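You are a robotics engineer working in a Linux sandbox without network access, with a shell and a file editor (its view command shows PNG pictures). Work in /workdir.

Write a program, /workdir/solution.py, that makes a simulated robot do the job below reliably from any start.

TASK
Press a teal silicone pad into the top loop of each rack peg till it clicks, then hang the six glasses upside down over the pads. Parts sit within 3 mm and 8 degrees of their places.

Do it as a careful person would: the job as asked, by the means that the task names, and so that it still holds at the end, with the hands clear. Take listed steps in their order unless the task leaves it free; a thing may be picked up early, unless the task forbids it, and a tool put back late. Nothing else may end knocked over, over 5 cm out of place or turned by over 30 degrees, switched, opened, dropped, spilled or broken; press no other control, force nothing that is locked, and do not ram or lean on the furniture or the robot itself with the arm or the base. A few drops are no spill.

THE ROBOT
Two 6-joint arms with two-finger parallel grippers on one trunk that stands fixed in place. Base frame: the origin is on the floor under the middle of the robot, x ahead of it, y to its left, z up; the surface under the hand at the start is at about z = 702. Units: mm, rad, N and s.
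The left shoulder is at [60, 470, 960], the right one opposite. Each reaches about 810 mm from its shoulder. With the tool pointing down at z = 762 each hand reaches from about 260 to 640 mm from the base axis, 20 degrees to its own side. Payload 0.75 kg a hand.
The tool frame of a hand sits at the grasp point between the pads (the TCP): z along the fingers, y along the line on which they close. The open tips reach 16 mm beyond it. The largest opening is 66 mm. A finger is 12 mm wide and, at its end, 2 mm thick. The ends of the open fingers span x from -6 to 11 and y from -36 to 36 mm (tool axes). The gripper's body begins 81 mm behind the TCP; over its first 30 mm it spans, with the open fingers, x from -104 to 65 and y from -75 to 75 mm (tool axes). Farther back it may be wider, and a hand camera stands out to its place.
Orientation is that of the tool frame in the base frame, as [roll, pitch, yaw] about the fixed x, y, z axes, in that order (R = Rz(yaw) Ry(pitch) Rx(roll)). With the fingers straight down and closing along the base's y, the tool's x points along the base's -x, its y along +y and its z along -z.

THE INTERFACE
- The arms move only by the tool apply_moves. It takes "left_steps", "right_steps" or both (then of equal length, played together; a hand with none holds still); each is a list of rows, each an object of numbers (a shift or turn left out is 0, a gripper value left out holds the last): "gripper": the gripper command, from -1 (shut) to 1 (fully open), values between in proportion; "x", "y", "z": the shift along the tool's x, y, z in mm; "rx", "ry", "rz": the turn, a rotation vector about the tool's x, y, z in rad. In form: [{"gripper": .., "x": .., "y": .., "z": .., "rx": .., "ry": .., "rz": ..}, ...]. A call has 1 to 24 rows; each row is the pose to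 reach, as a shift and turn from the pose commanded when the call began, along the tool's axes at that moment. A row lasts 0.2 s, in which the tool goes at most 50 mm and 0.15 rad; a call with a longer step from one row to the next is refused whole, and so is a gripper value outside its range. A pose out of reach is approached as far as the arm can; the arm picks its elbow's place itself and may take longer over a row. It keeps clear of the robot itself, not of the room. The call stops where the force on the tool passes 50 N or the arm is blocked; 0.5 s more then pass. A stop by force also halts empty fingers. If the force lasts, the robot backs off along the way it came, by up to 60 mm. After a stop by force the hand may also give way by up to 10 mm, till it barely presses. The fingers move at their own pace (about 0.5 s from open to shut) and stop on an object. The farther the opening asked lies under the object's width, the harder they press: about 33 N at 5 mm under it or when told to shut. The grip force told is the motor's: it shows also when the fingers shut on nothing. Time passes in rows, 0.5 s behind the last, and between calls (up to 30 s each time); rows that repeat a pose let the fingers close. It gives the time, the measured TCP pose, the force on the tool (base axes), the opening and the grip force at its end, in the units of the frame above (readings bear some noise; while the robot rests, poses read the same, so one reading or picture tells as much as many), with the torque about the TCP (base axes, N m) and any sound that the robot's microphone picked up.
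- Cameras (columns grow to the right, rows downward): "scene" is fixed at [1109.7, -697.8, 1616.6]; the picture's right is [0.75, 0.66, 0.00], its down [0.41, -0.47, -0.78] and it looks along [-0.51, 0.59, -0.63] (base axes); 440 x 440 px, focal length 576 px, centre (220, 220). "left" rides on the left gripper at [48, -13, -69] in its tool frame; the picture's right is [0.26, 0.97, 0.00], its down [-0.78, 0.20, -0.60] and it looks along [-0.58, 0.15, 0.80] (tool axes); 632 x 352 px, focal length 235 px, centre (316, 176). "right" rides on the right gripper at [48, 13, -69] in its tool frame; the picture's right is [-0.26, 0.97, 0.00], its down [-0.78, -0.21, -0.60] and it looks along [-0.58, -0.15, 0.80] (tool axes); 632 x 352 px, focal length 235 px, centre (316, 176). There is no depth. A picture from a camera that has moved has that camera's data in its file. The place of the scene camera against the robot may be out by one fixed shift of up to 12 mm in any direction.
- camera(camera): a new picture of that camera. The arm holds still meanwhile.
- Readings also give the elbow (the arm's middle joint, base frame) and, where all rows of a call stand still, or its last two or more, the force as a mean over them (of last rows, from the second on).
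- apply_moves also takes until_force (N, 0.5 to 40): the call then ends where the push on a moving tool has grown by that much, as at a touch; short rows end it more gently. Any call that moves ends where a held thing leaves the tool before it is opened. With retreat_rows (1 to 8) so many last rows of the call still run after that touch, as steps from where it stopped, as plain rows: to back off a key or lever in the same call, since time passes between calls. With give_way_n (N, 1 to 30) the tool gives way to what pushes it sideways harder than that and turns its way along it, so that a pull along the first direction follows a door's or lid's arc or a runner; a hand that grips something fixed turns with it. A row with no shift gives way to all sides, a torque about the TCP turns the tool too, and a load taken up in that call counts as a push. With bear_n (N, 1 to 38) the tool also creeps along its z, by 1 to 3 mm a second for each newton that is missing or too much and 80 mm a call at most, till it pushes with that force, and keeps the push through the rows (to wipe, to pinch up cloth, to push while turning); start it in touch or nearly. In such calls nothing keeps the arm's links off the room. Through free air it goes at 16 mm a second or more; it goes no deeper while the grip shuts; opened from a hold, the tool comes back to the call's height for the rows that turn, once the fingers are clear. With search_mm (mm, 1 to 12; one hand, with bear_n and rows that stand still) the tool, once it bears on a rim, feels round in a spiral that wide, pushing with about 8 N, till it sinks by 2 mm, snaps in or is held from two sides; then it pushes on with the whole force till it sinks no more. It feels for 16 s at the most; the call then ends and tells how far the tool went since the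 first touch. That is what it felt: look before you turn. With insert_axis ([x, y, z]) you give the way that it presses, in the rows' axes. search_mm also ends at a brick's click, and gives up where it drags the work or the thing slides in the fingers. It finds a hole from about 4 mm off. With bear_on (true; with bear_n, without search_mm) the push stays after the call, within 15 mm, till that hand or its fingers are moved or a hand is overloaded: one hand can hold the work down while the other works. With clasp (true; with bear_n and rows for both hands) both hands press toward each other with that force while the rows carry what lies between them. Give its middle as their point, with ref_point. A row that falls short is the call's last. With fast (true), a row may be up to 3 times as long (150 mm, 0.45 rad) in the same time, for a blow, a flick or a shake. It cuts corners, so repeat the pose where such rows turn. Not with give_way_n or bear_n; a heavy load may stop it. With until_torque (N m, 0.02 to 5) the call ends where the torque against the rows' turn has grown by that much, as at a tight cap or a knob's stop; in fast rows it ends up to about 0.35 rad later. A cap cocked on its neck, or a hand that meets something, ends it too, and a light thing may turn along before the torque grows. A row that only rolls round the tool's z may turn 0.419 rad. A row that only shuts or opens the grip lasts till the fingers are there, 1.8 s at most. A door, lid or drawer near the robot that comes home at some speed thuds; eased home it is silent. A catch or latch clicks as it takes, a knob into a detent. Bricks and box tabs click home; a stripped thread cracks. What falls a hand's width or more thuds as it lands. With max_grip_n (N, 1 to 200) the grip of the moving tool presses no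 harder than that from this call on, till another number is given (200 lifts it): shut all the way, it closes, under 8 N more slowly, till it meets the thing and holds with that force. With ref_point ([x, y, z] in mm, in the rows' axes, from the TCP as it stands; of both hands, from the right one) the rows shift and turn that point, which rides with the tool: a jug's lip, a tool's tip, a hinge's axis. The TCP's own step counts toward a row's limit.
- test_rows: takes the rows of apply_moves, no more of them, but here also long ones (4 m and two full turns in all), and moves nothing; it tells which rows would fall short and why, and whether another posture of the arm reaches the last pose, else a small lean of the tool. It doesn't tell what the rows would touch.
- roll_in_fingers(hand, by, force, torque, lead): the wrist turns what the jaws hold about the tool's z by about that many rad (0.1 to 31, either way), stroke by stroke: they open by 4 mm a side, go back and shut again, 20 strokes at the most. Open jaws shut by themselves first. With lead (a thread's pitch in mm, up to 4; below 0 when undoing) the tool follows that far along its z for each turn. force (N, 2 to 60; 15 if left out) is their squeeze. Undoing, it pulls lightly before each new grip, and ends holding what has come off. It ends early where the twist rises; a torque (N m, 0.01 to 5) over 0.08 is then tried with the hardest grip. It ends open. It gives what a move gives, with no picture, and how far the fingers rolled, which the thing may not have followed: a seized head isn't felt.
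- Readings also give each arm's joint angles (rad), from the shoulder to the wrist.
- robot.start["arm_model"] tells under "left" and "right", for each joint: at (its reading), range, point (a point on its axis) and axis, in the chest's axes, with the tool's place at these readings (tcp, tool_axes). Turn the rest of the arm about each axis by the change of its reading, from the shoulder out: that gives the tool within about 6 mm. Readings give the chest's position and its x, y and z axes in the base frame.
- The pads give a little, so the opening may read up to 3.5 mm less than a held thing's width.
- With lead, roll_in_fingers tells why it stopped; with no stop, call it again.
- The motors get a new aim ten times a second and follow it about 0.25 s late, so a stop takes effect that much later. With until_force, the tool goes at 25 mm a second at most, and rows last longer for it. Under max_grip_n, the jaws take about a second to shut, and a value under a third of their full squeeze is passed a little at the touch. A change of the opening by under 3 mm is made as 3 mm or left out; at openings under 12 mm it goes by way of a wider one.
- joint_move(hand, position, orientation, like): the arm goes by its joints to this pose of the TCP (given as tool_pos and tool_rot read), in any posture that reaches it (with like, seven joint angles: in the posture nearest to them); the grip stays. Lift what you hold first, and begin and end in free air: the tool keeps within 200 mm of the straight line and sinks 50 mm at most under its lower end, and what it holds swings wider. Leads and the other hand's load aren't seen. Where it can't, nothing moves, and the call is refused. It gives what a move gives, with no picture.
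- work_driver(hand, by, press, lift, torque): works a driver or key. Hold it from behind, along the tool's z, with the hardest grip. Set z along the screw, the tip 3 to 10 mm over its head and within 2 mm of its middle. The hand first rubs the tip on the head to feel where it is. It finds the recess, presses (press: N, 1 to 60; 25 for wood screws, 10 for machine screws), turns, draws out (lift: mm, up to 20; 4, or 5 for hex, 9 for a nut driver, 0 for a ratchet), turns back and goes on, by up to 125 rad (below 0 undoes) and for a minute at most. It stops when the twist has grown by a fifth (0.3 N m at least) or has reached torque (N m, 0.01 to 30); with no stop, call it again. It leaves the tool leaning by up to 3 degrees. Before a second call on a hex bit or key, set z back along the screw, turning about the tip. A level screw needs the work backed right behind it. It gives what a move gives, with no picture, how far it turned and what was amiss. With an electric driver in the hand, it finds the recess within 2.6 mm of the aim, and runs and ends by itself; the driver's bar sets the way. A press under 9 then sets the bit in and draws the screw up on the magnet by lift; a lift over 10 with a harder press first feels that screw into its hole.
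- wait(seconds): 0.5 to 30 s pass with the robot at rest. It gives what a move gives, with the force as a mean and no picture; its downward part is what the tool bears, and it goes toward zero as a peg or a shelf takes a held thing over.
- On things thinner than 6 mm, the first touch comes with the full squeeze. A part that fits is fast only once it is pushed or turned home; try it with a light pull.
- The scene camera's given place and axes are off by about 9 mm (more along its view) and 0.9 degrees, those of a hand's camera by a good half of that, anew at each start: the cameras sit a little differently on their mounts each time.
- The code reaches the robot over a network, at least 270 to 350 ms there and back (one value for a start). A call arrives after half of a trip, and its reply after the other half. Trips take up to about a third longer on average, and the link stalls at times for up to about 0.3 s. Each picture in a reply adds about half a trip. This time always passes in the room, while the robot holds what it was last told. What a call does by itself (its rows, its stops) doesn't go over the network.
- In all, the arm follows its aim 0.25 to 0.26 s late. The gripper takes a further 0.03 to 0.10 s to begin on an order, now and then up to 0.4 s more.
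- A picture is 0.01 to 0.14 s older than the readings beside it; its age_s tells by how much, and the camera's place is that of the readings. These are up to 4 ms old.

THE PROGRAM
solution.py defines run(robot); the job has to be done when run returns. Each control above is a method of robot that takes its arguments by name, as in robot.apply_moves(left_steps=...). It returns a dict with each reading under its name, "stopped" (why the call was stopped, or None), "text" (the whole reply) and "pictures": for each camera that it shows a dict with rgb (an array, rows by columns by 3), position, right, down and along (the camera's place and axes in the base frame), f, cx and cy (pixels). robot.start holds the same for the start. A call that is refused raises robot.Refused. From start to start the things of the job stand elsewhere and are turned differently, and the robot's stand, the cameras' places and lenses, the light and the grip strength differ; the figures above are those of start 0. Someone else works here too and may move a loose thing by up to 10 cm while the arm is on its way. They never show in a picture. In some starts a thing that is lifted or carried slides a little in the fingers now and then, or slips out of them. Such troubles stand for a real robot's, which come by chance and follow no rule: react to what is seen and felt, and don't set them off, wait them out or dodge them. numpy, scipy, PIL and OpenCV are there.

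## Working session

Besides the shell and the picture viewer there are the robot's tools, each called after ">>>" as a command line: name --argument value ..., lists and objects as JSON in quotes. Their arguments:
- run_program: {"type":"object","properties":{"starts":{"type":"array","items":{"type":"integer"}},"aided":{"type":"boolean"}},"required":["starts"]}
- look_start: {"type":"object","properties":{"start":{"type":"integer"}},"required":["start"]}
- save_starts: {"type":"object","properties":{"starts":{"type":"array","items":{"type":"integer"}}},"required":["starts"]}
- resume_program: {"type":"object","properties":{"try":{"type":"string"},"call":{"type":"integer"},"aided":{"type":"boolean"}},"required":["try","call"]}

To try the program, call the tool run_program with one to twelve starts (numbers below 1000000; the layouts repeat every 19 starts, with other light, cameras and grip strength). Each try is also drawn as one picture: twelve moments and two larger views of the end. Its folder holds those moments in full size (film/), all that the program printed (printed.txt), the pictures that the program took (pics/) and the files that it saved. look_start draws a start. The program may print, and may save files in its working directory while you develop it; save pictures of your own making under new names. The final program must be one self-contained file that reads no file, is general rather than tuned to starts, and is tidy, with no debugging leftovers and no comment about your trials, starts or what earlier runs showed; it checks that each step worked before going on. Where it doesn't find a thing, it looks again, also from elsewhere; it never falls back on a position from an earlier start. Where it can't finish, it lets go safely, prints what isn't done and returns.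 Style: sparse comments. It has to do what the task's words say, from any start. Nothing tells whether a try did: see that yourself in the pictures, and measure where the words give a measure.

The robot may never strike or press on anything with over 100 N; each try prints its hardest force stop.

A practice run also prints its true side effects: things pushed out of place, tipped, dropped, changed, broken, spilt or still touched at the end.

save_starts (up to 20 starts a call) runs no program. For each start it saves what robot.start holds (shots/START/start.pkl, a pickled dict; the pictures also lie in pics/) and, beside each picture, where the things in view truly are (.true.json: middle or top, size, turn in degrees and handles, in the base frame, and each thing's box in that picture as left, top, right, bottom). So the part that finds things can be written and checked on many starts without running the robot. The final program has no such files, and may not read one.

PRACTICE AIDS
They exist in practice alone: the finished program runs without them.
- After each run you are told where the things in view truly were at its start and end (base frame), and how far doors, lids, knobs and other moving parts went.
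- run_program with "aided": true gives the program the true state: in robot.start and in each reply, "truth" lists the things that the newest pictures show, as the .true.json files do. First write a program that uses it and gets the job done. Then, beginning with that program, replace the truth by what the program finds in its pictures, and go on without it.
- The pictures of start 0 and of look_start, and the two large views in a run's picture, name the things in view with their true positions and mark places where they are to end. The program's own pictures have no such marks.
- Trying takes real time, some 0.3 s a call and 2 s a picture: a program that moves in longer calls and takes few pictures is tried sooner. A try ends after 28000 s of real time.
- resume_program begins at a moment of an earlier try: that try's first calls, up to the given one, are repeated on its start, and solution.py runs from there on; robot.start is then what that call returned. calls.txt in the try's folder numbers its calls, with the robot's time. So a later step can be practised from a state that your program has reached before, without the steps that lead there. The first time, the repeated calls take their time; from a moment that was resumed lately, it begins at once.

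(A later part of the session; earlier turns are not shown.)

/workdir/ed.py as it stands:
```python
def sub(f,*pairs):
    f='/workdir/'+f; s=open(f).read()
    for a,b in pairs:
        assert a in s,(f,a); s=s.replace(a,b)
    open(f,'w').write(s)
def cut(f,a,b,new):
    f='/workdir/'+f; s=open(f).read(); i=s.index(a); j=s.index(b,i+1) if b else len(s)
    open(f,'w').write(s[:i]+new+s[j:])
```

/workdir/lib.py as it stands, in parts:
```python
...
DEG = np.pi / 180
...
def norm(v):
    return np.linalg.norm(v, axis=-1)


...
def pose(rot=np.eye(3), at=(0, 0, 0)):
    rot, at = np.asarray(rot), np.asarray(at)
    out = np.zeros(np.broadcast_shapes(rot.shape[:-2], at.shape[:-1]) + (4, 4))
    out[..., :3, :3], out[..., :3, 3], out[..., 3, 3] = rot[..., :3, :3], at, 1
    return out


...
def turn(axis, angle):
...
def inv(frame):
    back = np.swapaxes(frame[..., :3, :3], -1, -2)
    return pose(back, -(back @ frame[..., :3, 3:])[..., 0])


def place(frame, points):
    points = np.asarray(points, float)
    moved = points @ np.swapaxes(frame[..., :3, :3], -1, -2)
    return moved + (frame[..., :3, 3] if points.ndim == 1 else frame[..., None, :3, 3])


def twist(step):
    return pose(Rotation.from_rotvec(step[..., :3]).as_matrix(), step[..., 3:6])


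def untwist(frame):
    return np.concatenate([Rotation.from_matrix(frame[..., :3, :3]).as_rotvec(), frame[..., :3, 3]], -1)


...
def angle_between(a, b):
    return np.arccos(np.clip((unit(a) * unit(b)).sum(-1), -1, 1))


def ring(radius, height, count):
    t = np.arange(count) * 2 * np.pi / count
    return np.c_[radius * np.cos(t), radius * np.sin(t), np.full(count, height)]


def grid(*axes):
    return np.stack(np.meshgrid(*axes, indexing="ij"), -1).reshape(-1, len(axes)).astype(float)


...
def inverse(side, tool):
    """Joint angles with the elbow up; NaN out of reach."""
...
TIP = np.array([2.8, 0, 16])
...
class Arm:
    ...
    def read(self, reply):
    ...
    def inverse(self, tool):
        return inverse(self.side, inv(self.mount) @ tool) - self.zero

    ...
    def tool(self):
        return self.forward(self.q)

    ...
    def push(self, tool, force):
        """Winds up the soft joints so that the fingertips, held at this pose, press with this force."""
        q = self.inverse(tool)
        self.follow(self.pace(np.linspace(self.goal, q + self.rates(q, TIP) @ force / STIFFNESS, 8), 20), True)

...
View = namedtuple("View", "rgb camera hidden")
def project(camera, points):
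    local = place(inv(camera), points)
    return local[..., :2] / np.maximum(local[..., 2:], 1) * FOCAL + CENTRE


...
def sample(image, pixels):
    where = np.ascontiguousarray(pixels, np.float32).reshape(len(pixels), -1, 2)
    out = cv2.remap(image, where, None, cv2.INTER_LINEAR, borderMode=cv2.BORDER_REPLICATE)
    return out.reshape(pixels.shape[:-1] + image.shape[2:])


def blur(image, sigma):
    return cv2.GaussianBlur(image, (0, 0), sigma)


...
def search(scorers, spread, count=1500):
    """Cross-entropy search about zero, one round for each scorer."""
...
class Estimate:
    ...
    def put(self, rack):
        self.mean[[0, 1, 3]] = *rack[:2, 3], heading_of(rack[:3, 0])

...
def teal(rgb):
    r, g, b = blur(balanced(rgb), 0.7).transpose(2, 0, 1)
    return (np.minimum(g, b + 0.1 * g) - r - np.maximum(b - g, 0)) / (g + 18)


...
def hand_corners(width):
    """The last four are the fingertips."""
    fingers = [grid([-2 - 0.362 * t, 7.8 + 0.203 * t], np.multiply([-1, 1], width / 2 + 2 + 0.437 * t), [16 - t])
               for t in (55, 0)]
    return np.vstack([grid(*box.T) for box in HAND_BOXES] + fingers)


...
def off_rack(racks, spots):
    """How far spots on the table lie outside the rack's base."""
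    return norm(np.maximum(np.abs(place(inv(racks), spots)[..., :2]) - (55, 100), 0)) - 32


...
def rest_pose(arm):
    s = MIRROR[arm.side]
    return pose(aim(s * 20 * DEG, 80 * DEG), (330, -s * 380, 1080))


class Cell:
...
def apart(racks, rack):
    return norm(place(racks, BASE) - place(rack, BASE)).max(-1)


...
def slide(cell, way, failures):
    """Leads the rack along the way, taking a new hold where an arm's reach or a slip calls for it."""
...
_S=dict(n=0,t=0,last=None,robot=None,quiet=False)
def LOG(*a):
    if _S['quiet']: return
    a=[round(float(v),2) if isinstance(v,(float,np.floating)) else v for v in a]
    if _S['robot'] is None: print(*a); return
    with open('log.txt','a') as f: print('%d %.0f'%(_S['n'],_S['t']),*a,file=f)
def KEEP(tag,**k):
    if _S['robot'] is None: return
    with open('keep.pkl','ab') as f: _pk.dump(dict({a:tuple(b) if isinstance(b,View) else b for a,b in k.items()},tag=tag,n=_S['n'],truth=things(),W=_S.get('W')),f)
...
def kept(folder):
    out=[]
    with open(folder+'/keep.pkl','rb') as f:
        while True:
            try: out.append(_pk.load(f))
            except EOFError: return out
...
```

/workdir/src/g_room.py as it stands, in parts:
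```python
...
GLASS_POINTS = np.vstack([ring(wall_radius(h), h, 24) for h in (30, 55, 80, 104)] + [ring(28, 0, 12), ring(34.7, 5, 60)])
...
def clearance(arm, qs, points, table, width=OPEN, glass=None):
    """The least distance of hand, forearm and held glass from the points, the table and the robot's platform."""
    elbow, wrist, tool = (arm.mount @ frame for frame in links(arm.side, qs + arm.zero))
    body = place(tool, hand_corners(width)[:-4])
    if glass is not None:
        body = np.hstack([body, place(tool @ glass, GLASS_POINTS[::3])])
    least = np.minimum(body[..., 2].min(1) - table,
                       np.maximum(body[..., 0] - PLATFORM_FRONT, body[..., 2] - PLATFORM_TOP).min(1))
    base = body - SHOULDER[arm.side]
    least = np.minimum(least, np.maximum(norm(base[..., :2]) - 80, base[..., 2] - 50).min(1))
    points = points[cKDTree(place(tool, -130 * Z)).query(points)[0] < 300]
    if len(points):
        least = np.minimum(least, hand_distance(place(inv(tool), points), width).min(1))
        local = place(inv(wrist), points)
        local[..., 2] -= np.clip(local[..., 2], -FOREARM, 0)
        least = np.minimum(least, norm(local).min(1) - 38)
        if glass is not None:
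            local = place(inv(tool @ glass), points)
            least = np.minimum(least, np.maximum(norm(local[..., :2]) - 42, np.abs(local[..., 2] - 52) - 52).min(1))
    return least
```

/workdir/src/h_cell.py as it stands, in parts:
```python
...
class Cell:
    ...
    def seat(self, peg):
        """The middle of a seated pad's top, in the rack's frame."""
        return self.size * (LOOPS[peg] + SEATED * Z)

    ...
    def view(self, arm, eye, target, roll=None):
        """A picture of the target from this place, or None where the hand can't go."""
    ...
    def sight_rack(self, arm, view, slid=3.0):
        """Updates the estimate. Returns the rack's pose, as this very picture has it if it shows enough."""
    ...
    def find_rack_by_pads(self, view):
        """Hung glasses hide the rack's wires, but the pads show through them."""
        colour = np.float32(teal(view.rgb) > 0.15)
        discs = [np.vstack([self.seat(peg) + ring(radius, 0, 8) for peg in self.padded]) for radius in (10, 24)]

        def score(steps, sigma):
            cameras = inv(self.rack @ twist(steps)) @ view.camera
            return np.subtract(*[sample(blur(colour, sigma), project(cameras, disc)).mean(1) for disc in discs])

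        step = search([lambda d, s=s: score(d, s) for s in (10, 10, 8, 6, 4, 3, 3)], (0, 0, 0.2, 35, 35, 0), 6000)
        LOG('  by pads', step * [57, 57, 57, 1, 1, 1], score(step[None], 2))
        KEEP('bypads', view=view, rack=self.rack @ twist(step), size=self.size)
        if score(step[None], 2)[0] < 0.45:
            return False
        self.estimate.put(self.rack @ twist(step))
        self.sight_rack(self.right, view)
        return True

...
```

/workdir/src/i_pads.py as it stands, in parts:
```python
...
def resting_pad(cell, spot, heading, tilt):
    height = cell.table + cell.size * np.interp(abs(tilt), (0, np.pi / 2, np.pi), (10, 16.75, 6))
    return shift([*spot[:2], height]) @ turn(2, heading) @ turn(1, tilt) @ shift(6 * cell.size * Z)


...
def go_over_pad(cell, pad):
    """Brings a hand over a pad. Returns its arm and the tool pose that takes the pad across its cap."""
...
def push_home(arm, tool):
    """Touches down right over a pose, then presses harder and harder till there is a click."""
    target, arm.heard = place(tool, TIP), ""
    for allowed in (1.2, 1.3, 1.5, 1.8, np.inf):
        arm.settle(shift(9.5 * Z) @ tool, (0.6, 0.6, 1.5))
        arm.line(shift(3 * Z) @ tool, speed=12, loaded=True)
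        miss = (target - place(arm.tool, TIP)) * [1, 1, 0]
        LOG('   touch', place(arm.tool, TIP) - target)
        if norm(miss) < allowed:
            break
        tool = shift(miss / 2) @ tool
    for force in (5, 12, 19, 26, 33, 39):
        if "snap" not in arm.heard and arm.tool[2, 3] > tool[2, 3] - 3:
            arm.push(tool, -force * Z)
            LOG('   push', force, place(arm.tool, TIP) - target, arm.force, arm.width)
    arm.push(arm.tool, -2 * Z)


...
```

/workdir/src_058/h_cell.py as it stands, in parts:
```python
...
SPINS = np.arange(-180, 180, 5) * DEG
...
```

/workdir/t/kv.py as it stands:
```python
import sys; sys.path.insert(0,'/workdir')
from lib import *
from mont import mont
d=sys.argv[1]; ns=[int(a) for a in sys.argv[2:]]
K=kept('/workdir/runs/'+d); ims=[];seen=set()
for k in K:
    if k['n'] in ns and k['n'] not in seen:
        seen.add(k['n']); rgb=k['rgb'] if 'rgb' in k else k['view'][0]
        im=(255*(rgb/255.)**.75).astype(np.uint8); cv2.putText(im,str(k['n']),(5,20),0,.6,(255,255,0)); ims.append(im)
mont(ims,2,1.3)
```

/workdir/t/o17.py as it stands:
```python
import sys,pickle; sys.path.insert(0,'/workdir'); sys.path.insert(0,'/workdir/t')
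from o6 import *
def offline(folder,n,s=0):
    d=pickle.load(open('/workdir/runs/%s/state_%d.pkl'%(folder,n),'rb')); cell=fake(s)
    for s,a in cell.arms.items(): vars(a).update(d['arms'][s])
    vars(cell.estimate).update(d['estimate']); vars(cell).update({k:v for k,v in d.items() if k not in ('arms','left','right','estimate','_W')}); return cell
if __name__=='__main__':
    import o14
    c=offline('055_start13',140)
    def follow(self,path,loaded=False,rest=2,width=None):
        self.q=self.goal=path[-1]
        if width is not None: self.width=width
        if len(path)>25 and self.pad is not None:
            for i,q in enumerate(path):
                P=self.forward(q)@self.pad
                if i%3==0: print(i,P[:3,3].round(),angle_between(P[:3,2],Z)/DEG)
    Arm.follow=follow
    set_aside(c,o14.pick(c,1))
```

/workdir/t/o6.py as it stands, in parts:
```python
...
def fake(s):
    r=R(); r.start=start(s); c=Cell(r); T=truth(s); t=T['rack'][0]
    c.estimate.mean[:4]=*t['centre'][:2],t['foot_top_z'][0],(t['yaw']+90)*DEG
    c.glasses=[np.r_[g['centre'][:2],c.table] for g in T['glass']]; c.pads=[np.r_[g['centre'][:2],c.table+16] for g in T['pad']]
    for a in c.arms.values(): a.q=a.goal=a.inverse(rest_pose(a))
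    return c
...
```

View /workdir/tmp/a.png

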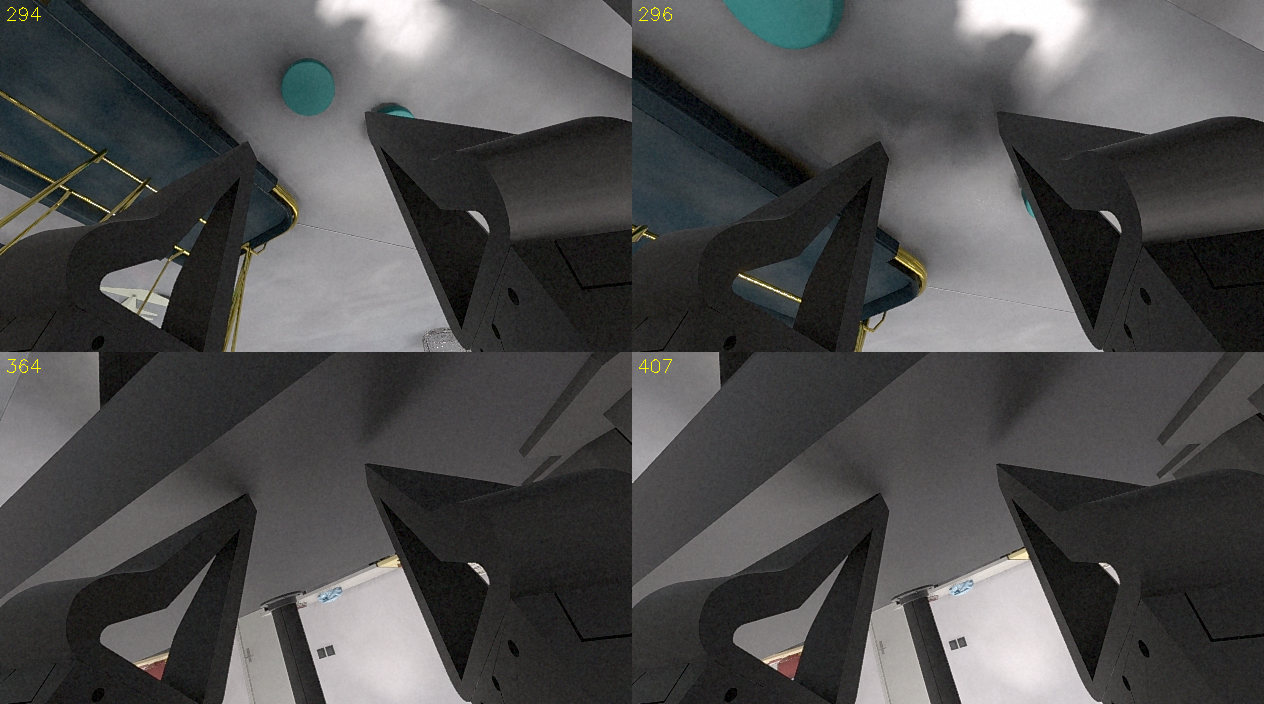

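```bash
cd /workdir && cat > t/o31.py <<'EOF'
import sys; sys.path.insert(0,'/workdir'); sys.path.insert(0,'/workdir/t')
from o17 import *
np.set_printoptions(precision=1,suppress=True)
for n in (364,407,467,725):
    c=offline('068_start25',n); print(place(c.right.tool,hand_corners(52))[-4:].tolist(),c.table)
EOF
python t/o31.py; grep -l "OOR" runs/06*/log.txt runs/05[5-9]*/log.txt; grep -h "OOR" runs/06[0-7]*/log.txt runs/068_start[13]*/log.txt runs/068_start2[01]/log.txt | cut -c1-170 | head -20
```

```text
[[132.5612915532515, -208.8668933218858, 841.5184424018018], [120.80851471727061, -262.57988605849863, 852.1385482355593], [140.13222941938028, -211.62622120313483, 835.9410765835163], [128.37945258339937, -265.33921393974765, 846.5611824172737]] 708.7504485745756
[[126.67982987305541, -206.11569904307186, 842.0532569523998], [114.92091215975216, -259.7562890699546, 853.0266318106486], [134.0640611592072, -208.92102330904336, 836.2529738493635], [122.30514344590394, -262.5616133359261, 847.2263487076123]] 708.7031349709837
[[130.39523935038008, -209.9570907590987, 842.5593865349144], [118.46603492721192, -263.54158772897773, 853.622648545519], [137.88009085169563, -212.79107186101646, 836.9038097193078], [125.95088642852748, -266.37556883089553, 847.9670717299125]] 708.9300697649825
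[[123.27552619702588, -208.22005150328735, 843.8096649359976], [111.75321859516424, -261.7830601777704, 855.395886462679], [130.58062418296763, -211.06367947805862, 837.9283960799693], [119.05831658110598, -264.62668815254165, 849.5146176066506]] 708.8308119331687
```

```bash
cd /workdir && cat > tmp/p.py <<'EOF'
import sys; sys.path.insert(0,'/workdir')
from ed import *
sub('src/g_room.py',
('''    body = place(tool, hand_corners(width)[:-4])
    if glass is not None:
        body = np.hstack([body, place(tool @ glass, GLASS_POINTS[::3])])
    least = np.minimum(body[..., 2].min(1) - table,
''','''    body = place(tool, hand_corners(width))
    if glass is not None:
        body = np.hstack([place(tool @ glass, GLASS_POINTS[::3]), body])
    least = np.minimum(body[:, :-4, 2].min(1) - table,
'''))
sub('src/i_pads.py',
('''    for force in (5, 12, 19, 26, 33, 39):
        if "snap" not in arm.heard and arm.tool[2, 3] > tool[2, 3] - 3:
            arm.push(tool, -force * Z)
            LOG('   push', force, place(arm.tool, TIP) - target, arm.force, arm.width)
''','''    heights = []
    for force in (5, 12, 19, 26, 33, 39):
        arm.push(tool, -force * Z)
        heights.append(place(arm.tool, TIP)[2])
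        LOG('   push', force, place(arm.tool, TIP) - target, arm.force, arm.width)
        if "snap" in arm.heard or heights[-1] < heights[0] - 2.5:
            break
'''),
('''harder and harder till there is a click."""''','''harder and harder till there is a click or the fingers slide."""'''))
EOF
python tmp/p.py && python build.py && cat > t/o32.py <<'EOF'
import sys; sys.path.insert(0,'/workdir'); sys.path.insert(0,'/workdir/t')
from o17 import *
lib._S['quiet']=True
Cell.travel=lambda *a,**k:None
c=offline('068_start25',361); c.pads=[]
for a in c.arms.values(): a.q=a.inverse(rest_pose(a))
ys=np.arange(120,-600,-20)
for x in np.arange(640,150,-20):
    row=''
    for y in ys:
        spot=np.array([x,y,c.table+16.])
        if off_rack(c.rack,spot)<17: row+='  #'; continue
        try:
            arm,g=go_over_pad(c,resting_pad(c,spot,0,0)); row+=' %s%d'%('L' if arm is c.left else ' ',angle_between(g[:3,2],-Z)/DEG/10+.01)
        except Failed: row+='  -'
    print(x,row,flush=True)
EOF
python t/o32.py
```

```text
640  L3 L4 L4  -  -  -  -  -  -  -  -  4  3  3  3  3  1  1  1  1  1  1  1  1  1  1  0  0  0  0  0  0  0  0  1  1
620  L3 L3 L3 L4 L4  -  -  -  -  -  -  3  3  3  1  1  1  1  1  1  1  1  0  0  0  0  0  0  0  0  0  0  0  0  0  0
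600  L3 L3 L3 L3 L4 L4  -  -  -  -  4  3  3  1  1  1  1  1  1  0  0  0  0  0  0  0  0  0  0  0  0  0  0  0  0  0
580  L1 L1 L3 L3 L3 L4 L4  -  -  4  3  1  1  1  1  1  0  0  0  0  0  0  0  0  0  0  0  0  0  0  0  0  0  0  0  0
560  L1 L1 L1 L3 L3 L3 L4 L4  -  4  1  1  1  4  0  0  0  0  0  0  0  0  0  0  0  0  0  0  0  0  0  0  0  0  0  0
540  L1 L1 L1 L1 L3  4  3  3  3  1  1  1  -  0  -  1  1  0  0  0  0  0  0  0  0  0  0  0  0  0  0  0  0  0  0  0
520  L0 L1 L1 L1  3  3  3  3  1  1  1  0  0  #  #  #  3  1  0  0  0  0  0  0  0  0  0  0  0  0  0  0  0  0  0  0
500  L0 L0  4  4  3  3  3  1  1  1  0  0  -  #  #  #  #  #  1  1  1  0  0  0  0  0  0  0  0  0  0  0  0  0  0  0
480  L0  4  4  3  3  3  1  1  1  0  0  -  #  #  #  #  #  #  #  #  3  1  0  1  0  0  0  0  0  0  0  0  0  0  0  0
460  L0  4  3  3  3  1  1  1  0  0  1  #  #  #  #  #  #  #  #  #  #  #  1  1  1  0  0  0  0  0  0  0  0  0  0  0
440   4  3  3  3  1  1  1  0  0  0  1  #  #  #  #  #  #  #  #  #  #  #  #  #  3  3  0  0  0  0  0  0  0  0  0  0
420   4  3  3  1  1  1  1  0  0  0  #  #  #  #  #  #  #  #  #  #  #  #  #  #  #  #  3  1  0  0  0  0  0  0  0  0
400   3  3  3  1  1  1  0  0  0  0  #  #  #  #  #  #  #  #  #  #  #  #  #  #  #  #  1  1  0  0  0  0  0  0  0  0
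380   3  3  1  1  1  0  0  0  0  1  #  #  #  #  #  #  #  #  #  #  #  #  #  #  #  #  3  1  0  0  0  0  0  0  0  0
360   3  1  1  1  1  0  0  0  0  1  #  #  #  #  #  #  #  #  #  #  #  #  #  #  #  #  3  1  0  0  0  0  0  0  0  0
340   3  1  1  1  0  0  0  0  0  0  1  #  #  #  #  #  #  #  #  #  #  #  #  #  #  1  1  1  1  1  1  1  1  0  0  0
320   3  1  1  1  0  0  0  0  0  0  0  1  3  #  #  #  #  #  #  #  #  #  #  #  #  3  3  0  1  1  1  1  1  1  1  1
300   1  1  1  0  0  0  0  0  0  0  0  0  1  0  1  #  #  #  #  #  #  #  #  #  3  3  3  1  1  1  1  1  1  1  1  1
280   1  1  1  0  0  0  0  0  0  0  0  0  0  0  1  1  -  #  #  #  #  #  #  #  3  3  1  1  1  1  1  1  1  1  1  1
260   3  1  0  0  0  0  0  0  0  0  0  0  0  0  0  1  3  -  -  #  #  #  #  3  3  3  3  1  1  1  1  1  1  1  1  1
240   3  1  1  1  1  1  1  1  1  1  1  1  1  1  1  1  4  -  -  -  -  -  -  4  3  3  1  1  1  1  1  1  1  1  1  1
220   3  3  1  1  1  1  1  3  3  3  1  3  1  1  1  1  1  1  -  -  -  -  -  4  3  3  3  3  3  3  3  3  3  3  3  3
200  L1 L1  1  1  1  1  1  1  1  1  1  1  1  1  1  1  1  1  -  -  -  -  -  -  1  3  3  3  3  3  3  3  3  3  3  3
180   -  -  -  -  -  -  -  -  -  -  -  -  -  -  -  -  -  -  -  -  -  -  -  -  -  -  -  -  -  -  -  -  -  -  -  -
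160   -  -  -  -  -  -  -  -  -  -  -  -  -  -  -  -  -  -  -  -  -  -  -  -  -  -  -  -  -  -  -  -  -  -  -  -
```

```bash
cd /workdir && cat > t/drag.py <<'EOF'
import sys,glob,re,numpy as np
num=lambda s:[float(x) for x in re.findall(r'-?\d+\.?\d*(?:e-?\d+)?',s)]
for pre in sys.argv[1:]:
  for d in sorted(glob.glob('/workdir/runs/'+pre+'*')):
    try: L=open(d+'/log.txt').read().split('\n')
    except: continue
    on=False;out=[]
    for l in L:
        if ' hung ' in l or 'by pads' in l: on=True
        if on and 'slide: off' in l: out.append('| off %d'%num(l)[2])
        if on and ' lag ' in l: v=num(l); out.append('%.0f/%.0f w%.1f'%(np.hypot(*v[-3:-1]),v[-1],v[-4]))
    if out: print(d.split('/')[-1],*out[:11], *[o for o in out[11:] if 'off' in o][:3])
EOF
python t/drag.py 05 06; grep -h "by pads" runs/06[3-8]*/log.txt | sed 's/.*\[\(.*\)\]$/\1/' | sort -n | tr '\n' ' '
```

```text
050_start13 | off 326 10/0 w5.0 14/2 w5.0 19/1 w5.0 13/0 w5.0 | off 8
050_start4 | off 378 25/4 w5.7 24/2 w5.5 24/-2 w4.4 22/-2 w4.4 20/-0 w4.4
050_start9 | off 268 14/1 w6.4 15/1 w6.4 17/1 w6.4 21/1 w6.2 14/6 w6.2 | off 9
055_start4 | off 388 20/-4 w4.6 21/-6 w4.6 24/-6 w4.6 24/-8 w4.4 28/-7 w4.4 | off 33 28/0 w6.1 | off 35 28/0 w5.7 | off 36 | off 37 | off 36 | off 36
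055_start6 | off 452 9/0 w6.2 10/2 w6.2 12/1 w6.1 15/1 w6.2 16/2 w6.1 | off 43 | off 44 | off 44 | off 44 | off 44 | off 44 | off 44
063_start0 | off 385 15/3 w6.3 15/-0 w6.1 16/-2 w6.1 20/-3 w6.1 24/-5 w6.0 | off 8
063_start14 | off 376 10/2 w6.5 11/3 w6.2 12/2 w6.2 12/2 w6.2 19/0 w6.2 | off 5
063_start17 | off 390 10/3 w5.6 12/1 w5.6 14/0 w5.6 16/-2 w5.6 21/-3 w5.6 | off 10
063_start8 | off 282 13/4 w6.4 14/0 w6.4 16/-1 w6.1 18/-4 w6.1 20/-5 w6.1 | off 1
067_start0 | off 387 17/8 w6.6 20/7 w6.6 20/8 w6.5 20/6 w6.5 23/6 w6.5 20/4 w6.5 | off 9
067_start10 | off 396 10/4 w5.8 14/2 w5.8 14/1 w5.5 17/-1 w5.5 23/-1 w5.5 | off 9
067_start11 | off 338 11/-2 w6.6 11/-6 w6.6 13/-6 w6.6 16/-9 w6.6 21/-10 w6.6 | off 4
067_start5 | off 420 15/2 w5.8 17/0 w5.8 18/-2 w5.8 20/-5 w5.8 21/-6 w5.8 | off 5
067_start7 | off 340 15/1 w6.3 13/1 w6.3 18/-3 w6.3 2/-2 w6.3 24/-5 w6.3 23/-2 w6.3 | off 6
067_start8 | off 287 21/0 w6.7 21/-4 w6.7 20/-7 w6.7 23/-12 w6.7 27/-10 w6.7 4/-8 w6.7 29/-5 w6.7 18/-15 w7.0 19/-14 w6.7 | off 7
068_start12 | off 410 20/0 w4.6 22/2 w3.4 21/0 w0.0 | off 251 | off 250 | off 250 | off 250 | off 250 | off 250
068_start15 | off 414 11/2 w5.8 13/-2 w5.8 15/-4 w5.8 16/-4 w5.8 22/-5 w5.6 | off 6
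068_start16 | off 366 11/4 w6.4 11/2 w6.2 12/0 w6.2 13/-1 w6.2 19/-2 w6.2 | off 3
068_start18 | off 328 15/-1 w6.7 11/-4 w6.5 15/-10 w6.5 18/-12 w6.5 27/-12 w6.7 | off 6
068_start20 | off 254 19/3 w6.6 21/-1 w6.6 20/-2 w6.6 16/-4 w6.6 22/-9 w6.6 23/-10 w6.6 | off 8
068_start21 | off 455 21/0 w7.0 17/-0 w7.0 14/-1 w7.0 12/0 w7.0 10/1 w8.0 | off 43 21/0 w7.7 | off 6
068_start32 | off 434 17/-2 w6.8 12/-3 w6.8 12/-6 w6.8 13/-7 w6.8 9/-9 w6.8 | off 24 19/-2 w7.2 | off 7
0.46 0.5 0.56 0.57 0.57 0.57 0.58 0.58 0.58 0.58 0.58 0.58 0.58 0.61 0.61 0.62 0.62 0.69 0.75 0.76 0.77 0.77 0.78 0.78 0.79 0.8 0.8 0.82 0.82 0.83 0.85 0.86 0.87 0.88 0.88 0.89 0.89 0.9 0.9 0.9 0.9 0.9 0.91 0.91 0.91 0.91 0.91 0.91 0.92 0.92 0.92 0.92 0.92 0.92 0.92 0.93 0.93 0.93 0.93 0.93 0.93 0.93 0.93 0.93 0.93 0.93 0.94 0.94 0.96 
```

```bash
cd /workdir && cat > tmp/p.py <<'EOF'
import sys; sys.path.insert(0,'/workdir')
from ed import *
cut('src/h_cell.py','''        def score(steps, sigma):
            cameras = inv(self.rack @ twist(steps))''','''        self.sight_rack(self.right, view)''',
'''        def score(racks, sigma):
            cameras = inv(racks) @ view.camera
            return np.subtract(*[sample(blur(colour, sigma), project(cameras, disc)).mean(1) for disc in discs])

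        steps = grid([0], [0], SPINS[29:44], np.arange(-96, 97, 8), np.arange(-144, 145, 8), [0])
        rough = self.rack @ twist(steps[np.argmax(score(self.rack @ twist(steps), 5) - 3e-4 * norm(steps))])
        step = search([lambda d, s=s: score(rough @ twist(d), s) for s in (5, 4, 3, 3)], (0, 0, 0.04, 4, 4, 0))
        rack = rough @ twist(step)
        LOG('  by pads', untwist(inv(self.rack) @ rack) * [57, 57, 57, 1, 1, 1], score(rack[None], 2))
        KEEP('bypads', view=view, rack=rack, size=self.size)
        if score(rack[None], 2)[0] < 0.45:
            return False
        self.estimate.put(rack)
''')
EOF
python tmp/p.py && python build.py && cat > t/o33.py <<'EOF'
import sys,glob,re; sys.path.insert(0,'/workdir'); sys.path.insert(0,'/workdir/t')
from o17 import *
lib._S['quiet']=True
Cell.sight_rack=lambda *a:None
rng=np.random.default_rng(0); c=fake(0); c.padded=set(range(6))
for d in sorted(glob.glob('/workdir/runs/06[378]*')):
    L=open(d+'/log.txt').read().split('\n'); out=[]
    for k in kept(d):
        if 'rack' not in k or 'view' not in k: continue
        sc=[l for l in L if l.split()[:1]==[str(k['n'])] and 'by pads' in l][0].split('[')[-1][:-1]
        tr=[l for l in L if l.split()[:1]==[str(k['n'])] and 'true glass rack' in l]
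        true=k['rack']
        if tr:
            v=[float(x) for x in re.findall(r'-?\d+\.?\d*',tr[0])]; true=pose(turn(2,(v[-1]+90)*DEG),(v[2],v[3],k['rack'][2,3]))
        e=[]
        for i in range(3):
            c.estimate.put(true@twist(np.r_[0,0,rng.uniform(-.4,.4),rng.uniform(-50,50),(-90,90,0)[i],0])); c.estimate.mean[2]=true[2,3]; c.estimate.mean[4]=k['size']
            t=time.time(); ok=c.find_rack_by_pads(View(*k['view'])); e.append('%d'%apart(c.rack,true) if ok else 'x')
        out.append(sc+':'+','.join(e))
    print(d.split('/')[-1],*out,'%.1f'%(time.time()-t) if out else '',flush=True)
EOF
python t/o33.py
```

```text
063_start0 0.91:0,0,0 0.78:0,0,0 0.91:0,0,0 0.92:0,0,0 0.92:0,0,0 0.93:0,0,0 0.93:0,0,0 0.93:0,0,0 0.93:0,0,0 0.93:0,0,0 0.88:0,0,0 0.1
063_start14 0.8:0,0,0 0.91:0,0,0 0.1
063_start17 0.69:0,0,0 0.93:0,0,0 0.9:0,0,0 0.1
063_start8 0.61:96,0,95 0.61:95,0,95 0.62:96,0,0 0.62:96,0,96 0.9:0,0,0 0.9:0,0,0 0.92:0,0,0 0.1
067_start0 0.94:0,0,0 0.92:0,0,0 0.1
067_start10 0.57:0,0,0 0.9:0,0,0 0.77:0,0,0 0.1
067_start11 0.86:0,0,0 0.89:0,0,0 0.89:0,0,0 0.1
067_start5 0.83:0,0,0 0.82:0,0,0 0.1
067_start7 0.91:0,0,0 0.94:0,0,0 0.1
067_start8 0.93:0,0,0 0.87:0,0,0 0.92:0,0,0 0.1
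068_start12 0.93:0,0,0 0.46:96,0,0 0.58:99,0,0 0.58:94,0,0 0.57:94,0,94 0.56:94,0,0 0.58:0,0,0 0.57:94,0,0 0.58:94,0,0 0.5:94,0,0 0.58:0,0,0 0.58:94,0,0 0.58:94,0,0 0.1
068_start15 0.78:0,0,0 0.92:0,0,0 0.1
068_start16 0.93:0,0,0 0.93:0,0,0 0.1
068_start18 0.75:0,0,0 0.76:0,0,0 0.85:0,0,0 0.82:0,0,0 0.8:0,0,0 0.88:0,0,0 0.1
068_start20 0.91:0,0,0 0.96:0,0,0 0.1
068_start21 0.92:0,0,0 0.79:0,0,0 0.9:0,0,0 0.1
068_start25 
068_start32 0.93:0,0,0 0.77:0,0,0 0.91:0,0,0 0.1
```

```bash
cd /workdir && cat > tmp/p.py <<'EOF'
import sys; sys.path.insert(0,'/workdir')
from ed import *
sub('src/h_cell.py',
('''        colour = np.float32(teal(view.rgb) > 0.15)
        discs = [np.vstack([self.seat(peg) + ring(radius, 0, 8) for peg in self.padded]) for radius in (10, 24)]
''','''        unseen = np.pad(view.hidden[9:-9, 9:-9], 9, constant_values=True)
        sure = np.float32(teal(view.rgb) > 0.15) * ~unseen
        likely = np.where(unseen, np.float32(0.45), sure)
        inner, outer = (np.vstack([self.seat(peg) + ring(radius, 0, 8) for peg in self.padded]) for radius in (10, 24))
'''),
('''            return np.subtract(*[sample(blur(colour, sigma), project(cameras, disc)).mean(1) for disc in discs])
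''','''            return (sample(blur(likely, sigma), project(cameras, inner))
                    - sample(blur(sure, sigma), project(cameras, outer))).mean(1)
'''),("2)[0] < 0.45:","2)[0] < 0.55:"))
EOF
python tmp/p.py && python build.py && python t/o33.py | grep -v "^[^ ]*\( [0-9.]*:0,0,0\)* 0.1$"; python t/kv.py 068_start12 676 689 691 704
```

```text
063_start0 0.91:0,0,0 0.78:1,1,1 0.91:1,1,1 0.92:1,1,1 0.92:1,1,1 0.93:1,1,1 0.93:1,1,1 0.93:1,1,1 0.93:1,1,1 0.93:1,1,1 0.88:3,3,3 0.1
063_start14 0.8:0,0,0 0.91:1,1,1 0.1
063_start17 0.69:90,1,1 0.93:0,0,0 0.9:1,1,1 0.1
063_start8 0.61:94,1,94 0.61:93,1,93 0.62:93,1,93 0.62:94,1,94 0.9:93,0,0 0.9:92,0,0 0.92:0,0,0 0.1
067_start0 0.94:1,1,1 0.92:0,0,0 0.1
067_start10 0.57:158,127,x 0.9:1,1,1 0.77:1,93,1 0.1
067_start11 0.86:1,0,0 0.89:0,0,0 0.89:0,0,0 0.1
067_start5 0.83:1,1,1 0.82:0,0,0 0.1
067_start7 0.91:0,1,0 0.94:0,0,0 0.1
067_start8 0.93:93,0,0 0.87:0,0,0 0.92:0,0,0 0.1
068_start12 0.93:1,1,1 0.46:95,x,95 0.58:93,1,93 0.58:93,3,93 0.57:93,1,93 0.56:94,x,95 0.58:94,2,94 0.57:93,1,93 0.58:93,1,93 0.5:94,x,94 0.58:93,1,93 0.58:93,2,93 0.58:93,1,93 0.1
068_start15 0.78:1,1,1 0.92:0,0,0 0.1
068_start18 0.75:1,1,1 0.76:94,2,1 0.85:94,1,1 0.82:95,3,3 0.8:95,3,2 0.88:1,1,1 0.1
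068_start20 0.91:2,1,2 0.96:0,0,0 0.1
068_start21 0.92:0,0,0 0.79:2,2,2 0.9:0,0,0 0.1
068_start25 
068_start32 0.93:1,1,1 0.77:0,0,0 0.91:0,1,1 0.1
```

View /workdir/tmp/a.png

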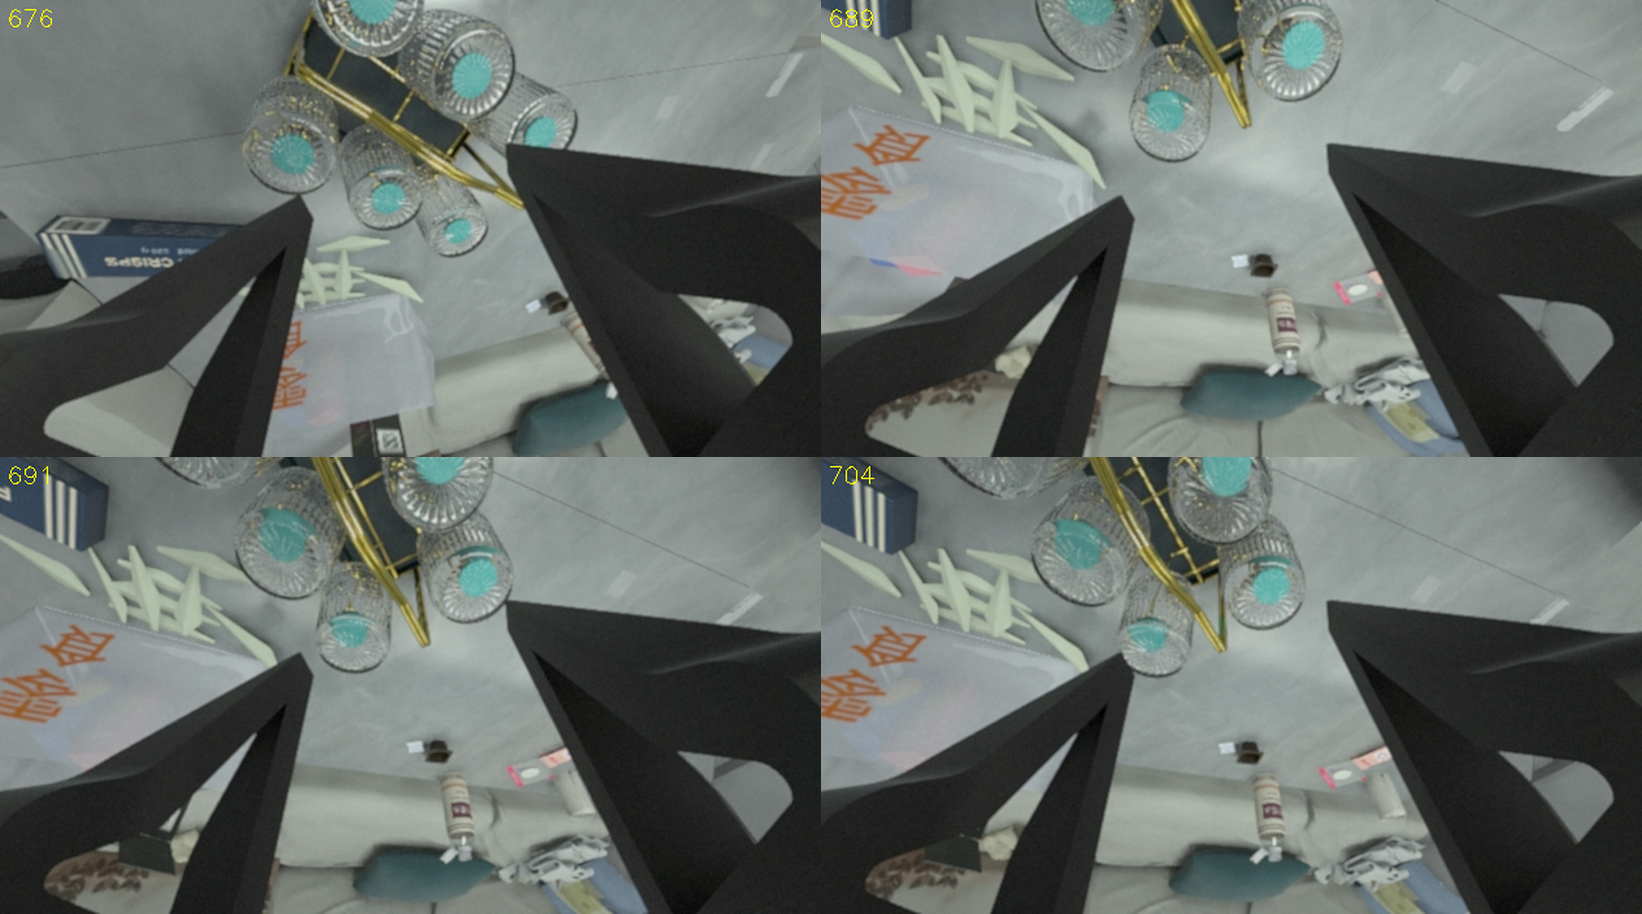

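```bash
cd /workdir && cat > tmp/p.py <<'EOF'
import sys; sys.path.insert(0,'/workdir')
from ed import *
sub('src/h_cell.py',("np.float32(0.45)","np.float32(0.15)"),("2)[0] < 0.55:","2)[0] < 0.45:"),("3e-4 * norm","2e-4 * norm"))
EOF
python tmp/p.py && python build.py && python t/o33.py | grep -v "^[^ ]*\( [0-9.]*:[0-3],[0-3],[0-3]\)* 0.1$"; python t/kv.py 063_start8 $(grep "by pads" runs/063_start8/log.txt | awk '{print $1}' | head -2)
```

```text
063_start17 0.69:90,1,1 0.93:1,1,0 0.9:1,1,1 0.1
063_start8 0.61:93,2,94 0.61:93,2,93 0.62:93,1,2 0.62:93,2,93 0.9:1,1,1 0.9:1,1,1 0.92:1,1,1 0.1
067_start10 0.57:x,x,x 0.9:2,2,2 0.77:1,1,1 0.1
068_start12 0.93:2,2,2 0.46:x,x,x 0.58:93,3,93 0.58:93,5,93 0.57:93,4,93 0.56:94,0,95 0.58:93,6,93 0.57:93,2,93 0.58:93,4,93 0.5:94,0,94 0.58:93,5,6 0.58:93,3,93 0.58:93,4,93 0.1
068_start25 
```

```bash
cd /workdir && grep -m2 "glass rack" runs/063_start8/log.txt; sed -i "s/'true glass rack' in l/'glass rack' in l/" t/o33.py; grep -A3 "by pads" runs/063_start8/log.txt | cut -c1-150 | head -12;  grep -A2 "by pads" runs/063_start17/log.txt | cut -c1-150 | head -4
```

```text
18 31   true  glass rack [551.0, -115.0, 823.0] est-true [ 3.95 -0.18 -2.46] tilt 0 yaw -89.0
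142 325   true  glass rack [551.0, -115.0, 823.0] est-true [ 1.12 -0.91 -0.51] tilt 0 yaw -89.0
373 824   by pads [ 0.    0.    0.12  0.24 -0.43  0.  ] [0.61]
373 824 sight right 91 [ 0.05  0.32 -0.15] [-1.42  1.66 -2.7 ] 4.82
373 824   true  glass rack [400.0, -171.0, 823.0] est-true [ 1.19  1.32 -2.06] tilt 0 yaw -140.0
402 890 survey 12 pads [] glasses [[430.0, 100.0], [720.0, 216.0], [550.0, 106.0], [580.0, 283.0]]
--
414 922   by pads [ 0.    0.    0.15 -0.07 -0.71  0.  ] [0.61]
414 922 sight right 83 [-0.15  0.24  0.5 ] [-2.37 -0.71 -1.88] 5.63
414 922   true  glass rack [400.0, -171.0, 823.0] est-true [ 0.52  1.82 -1.93] tilt 0 yaw -140.0
443 988 survey 12 pads [] glasses [[720.0, 216.0], [430.0, 100.0], [550.0, 106.0], [580.0, 283.0]]
--
455 1021   by pads [ 0.    0.    0.25  0.17 -0.19  0.  ] [0.62]
455 1021 sight right 76 [-0.14  0.34  0.94] [-3.84 -1.17 -1.03] 13.79
707 1543   by pads [ 0.    0.   -0.32 -0.01 -0.37  0.  ] [0.69]
707 1543 sight right 47 [-1.05  0.14  0.22] [-4.39 -7.08 -3.69] 16.12
707 1543   true  glass rack [382.0, -224.0, 824.0] est-true [-1.18 -0.02  3.06] tilt 0 yaw -116.0
--
```

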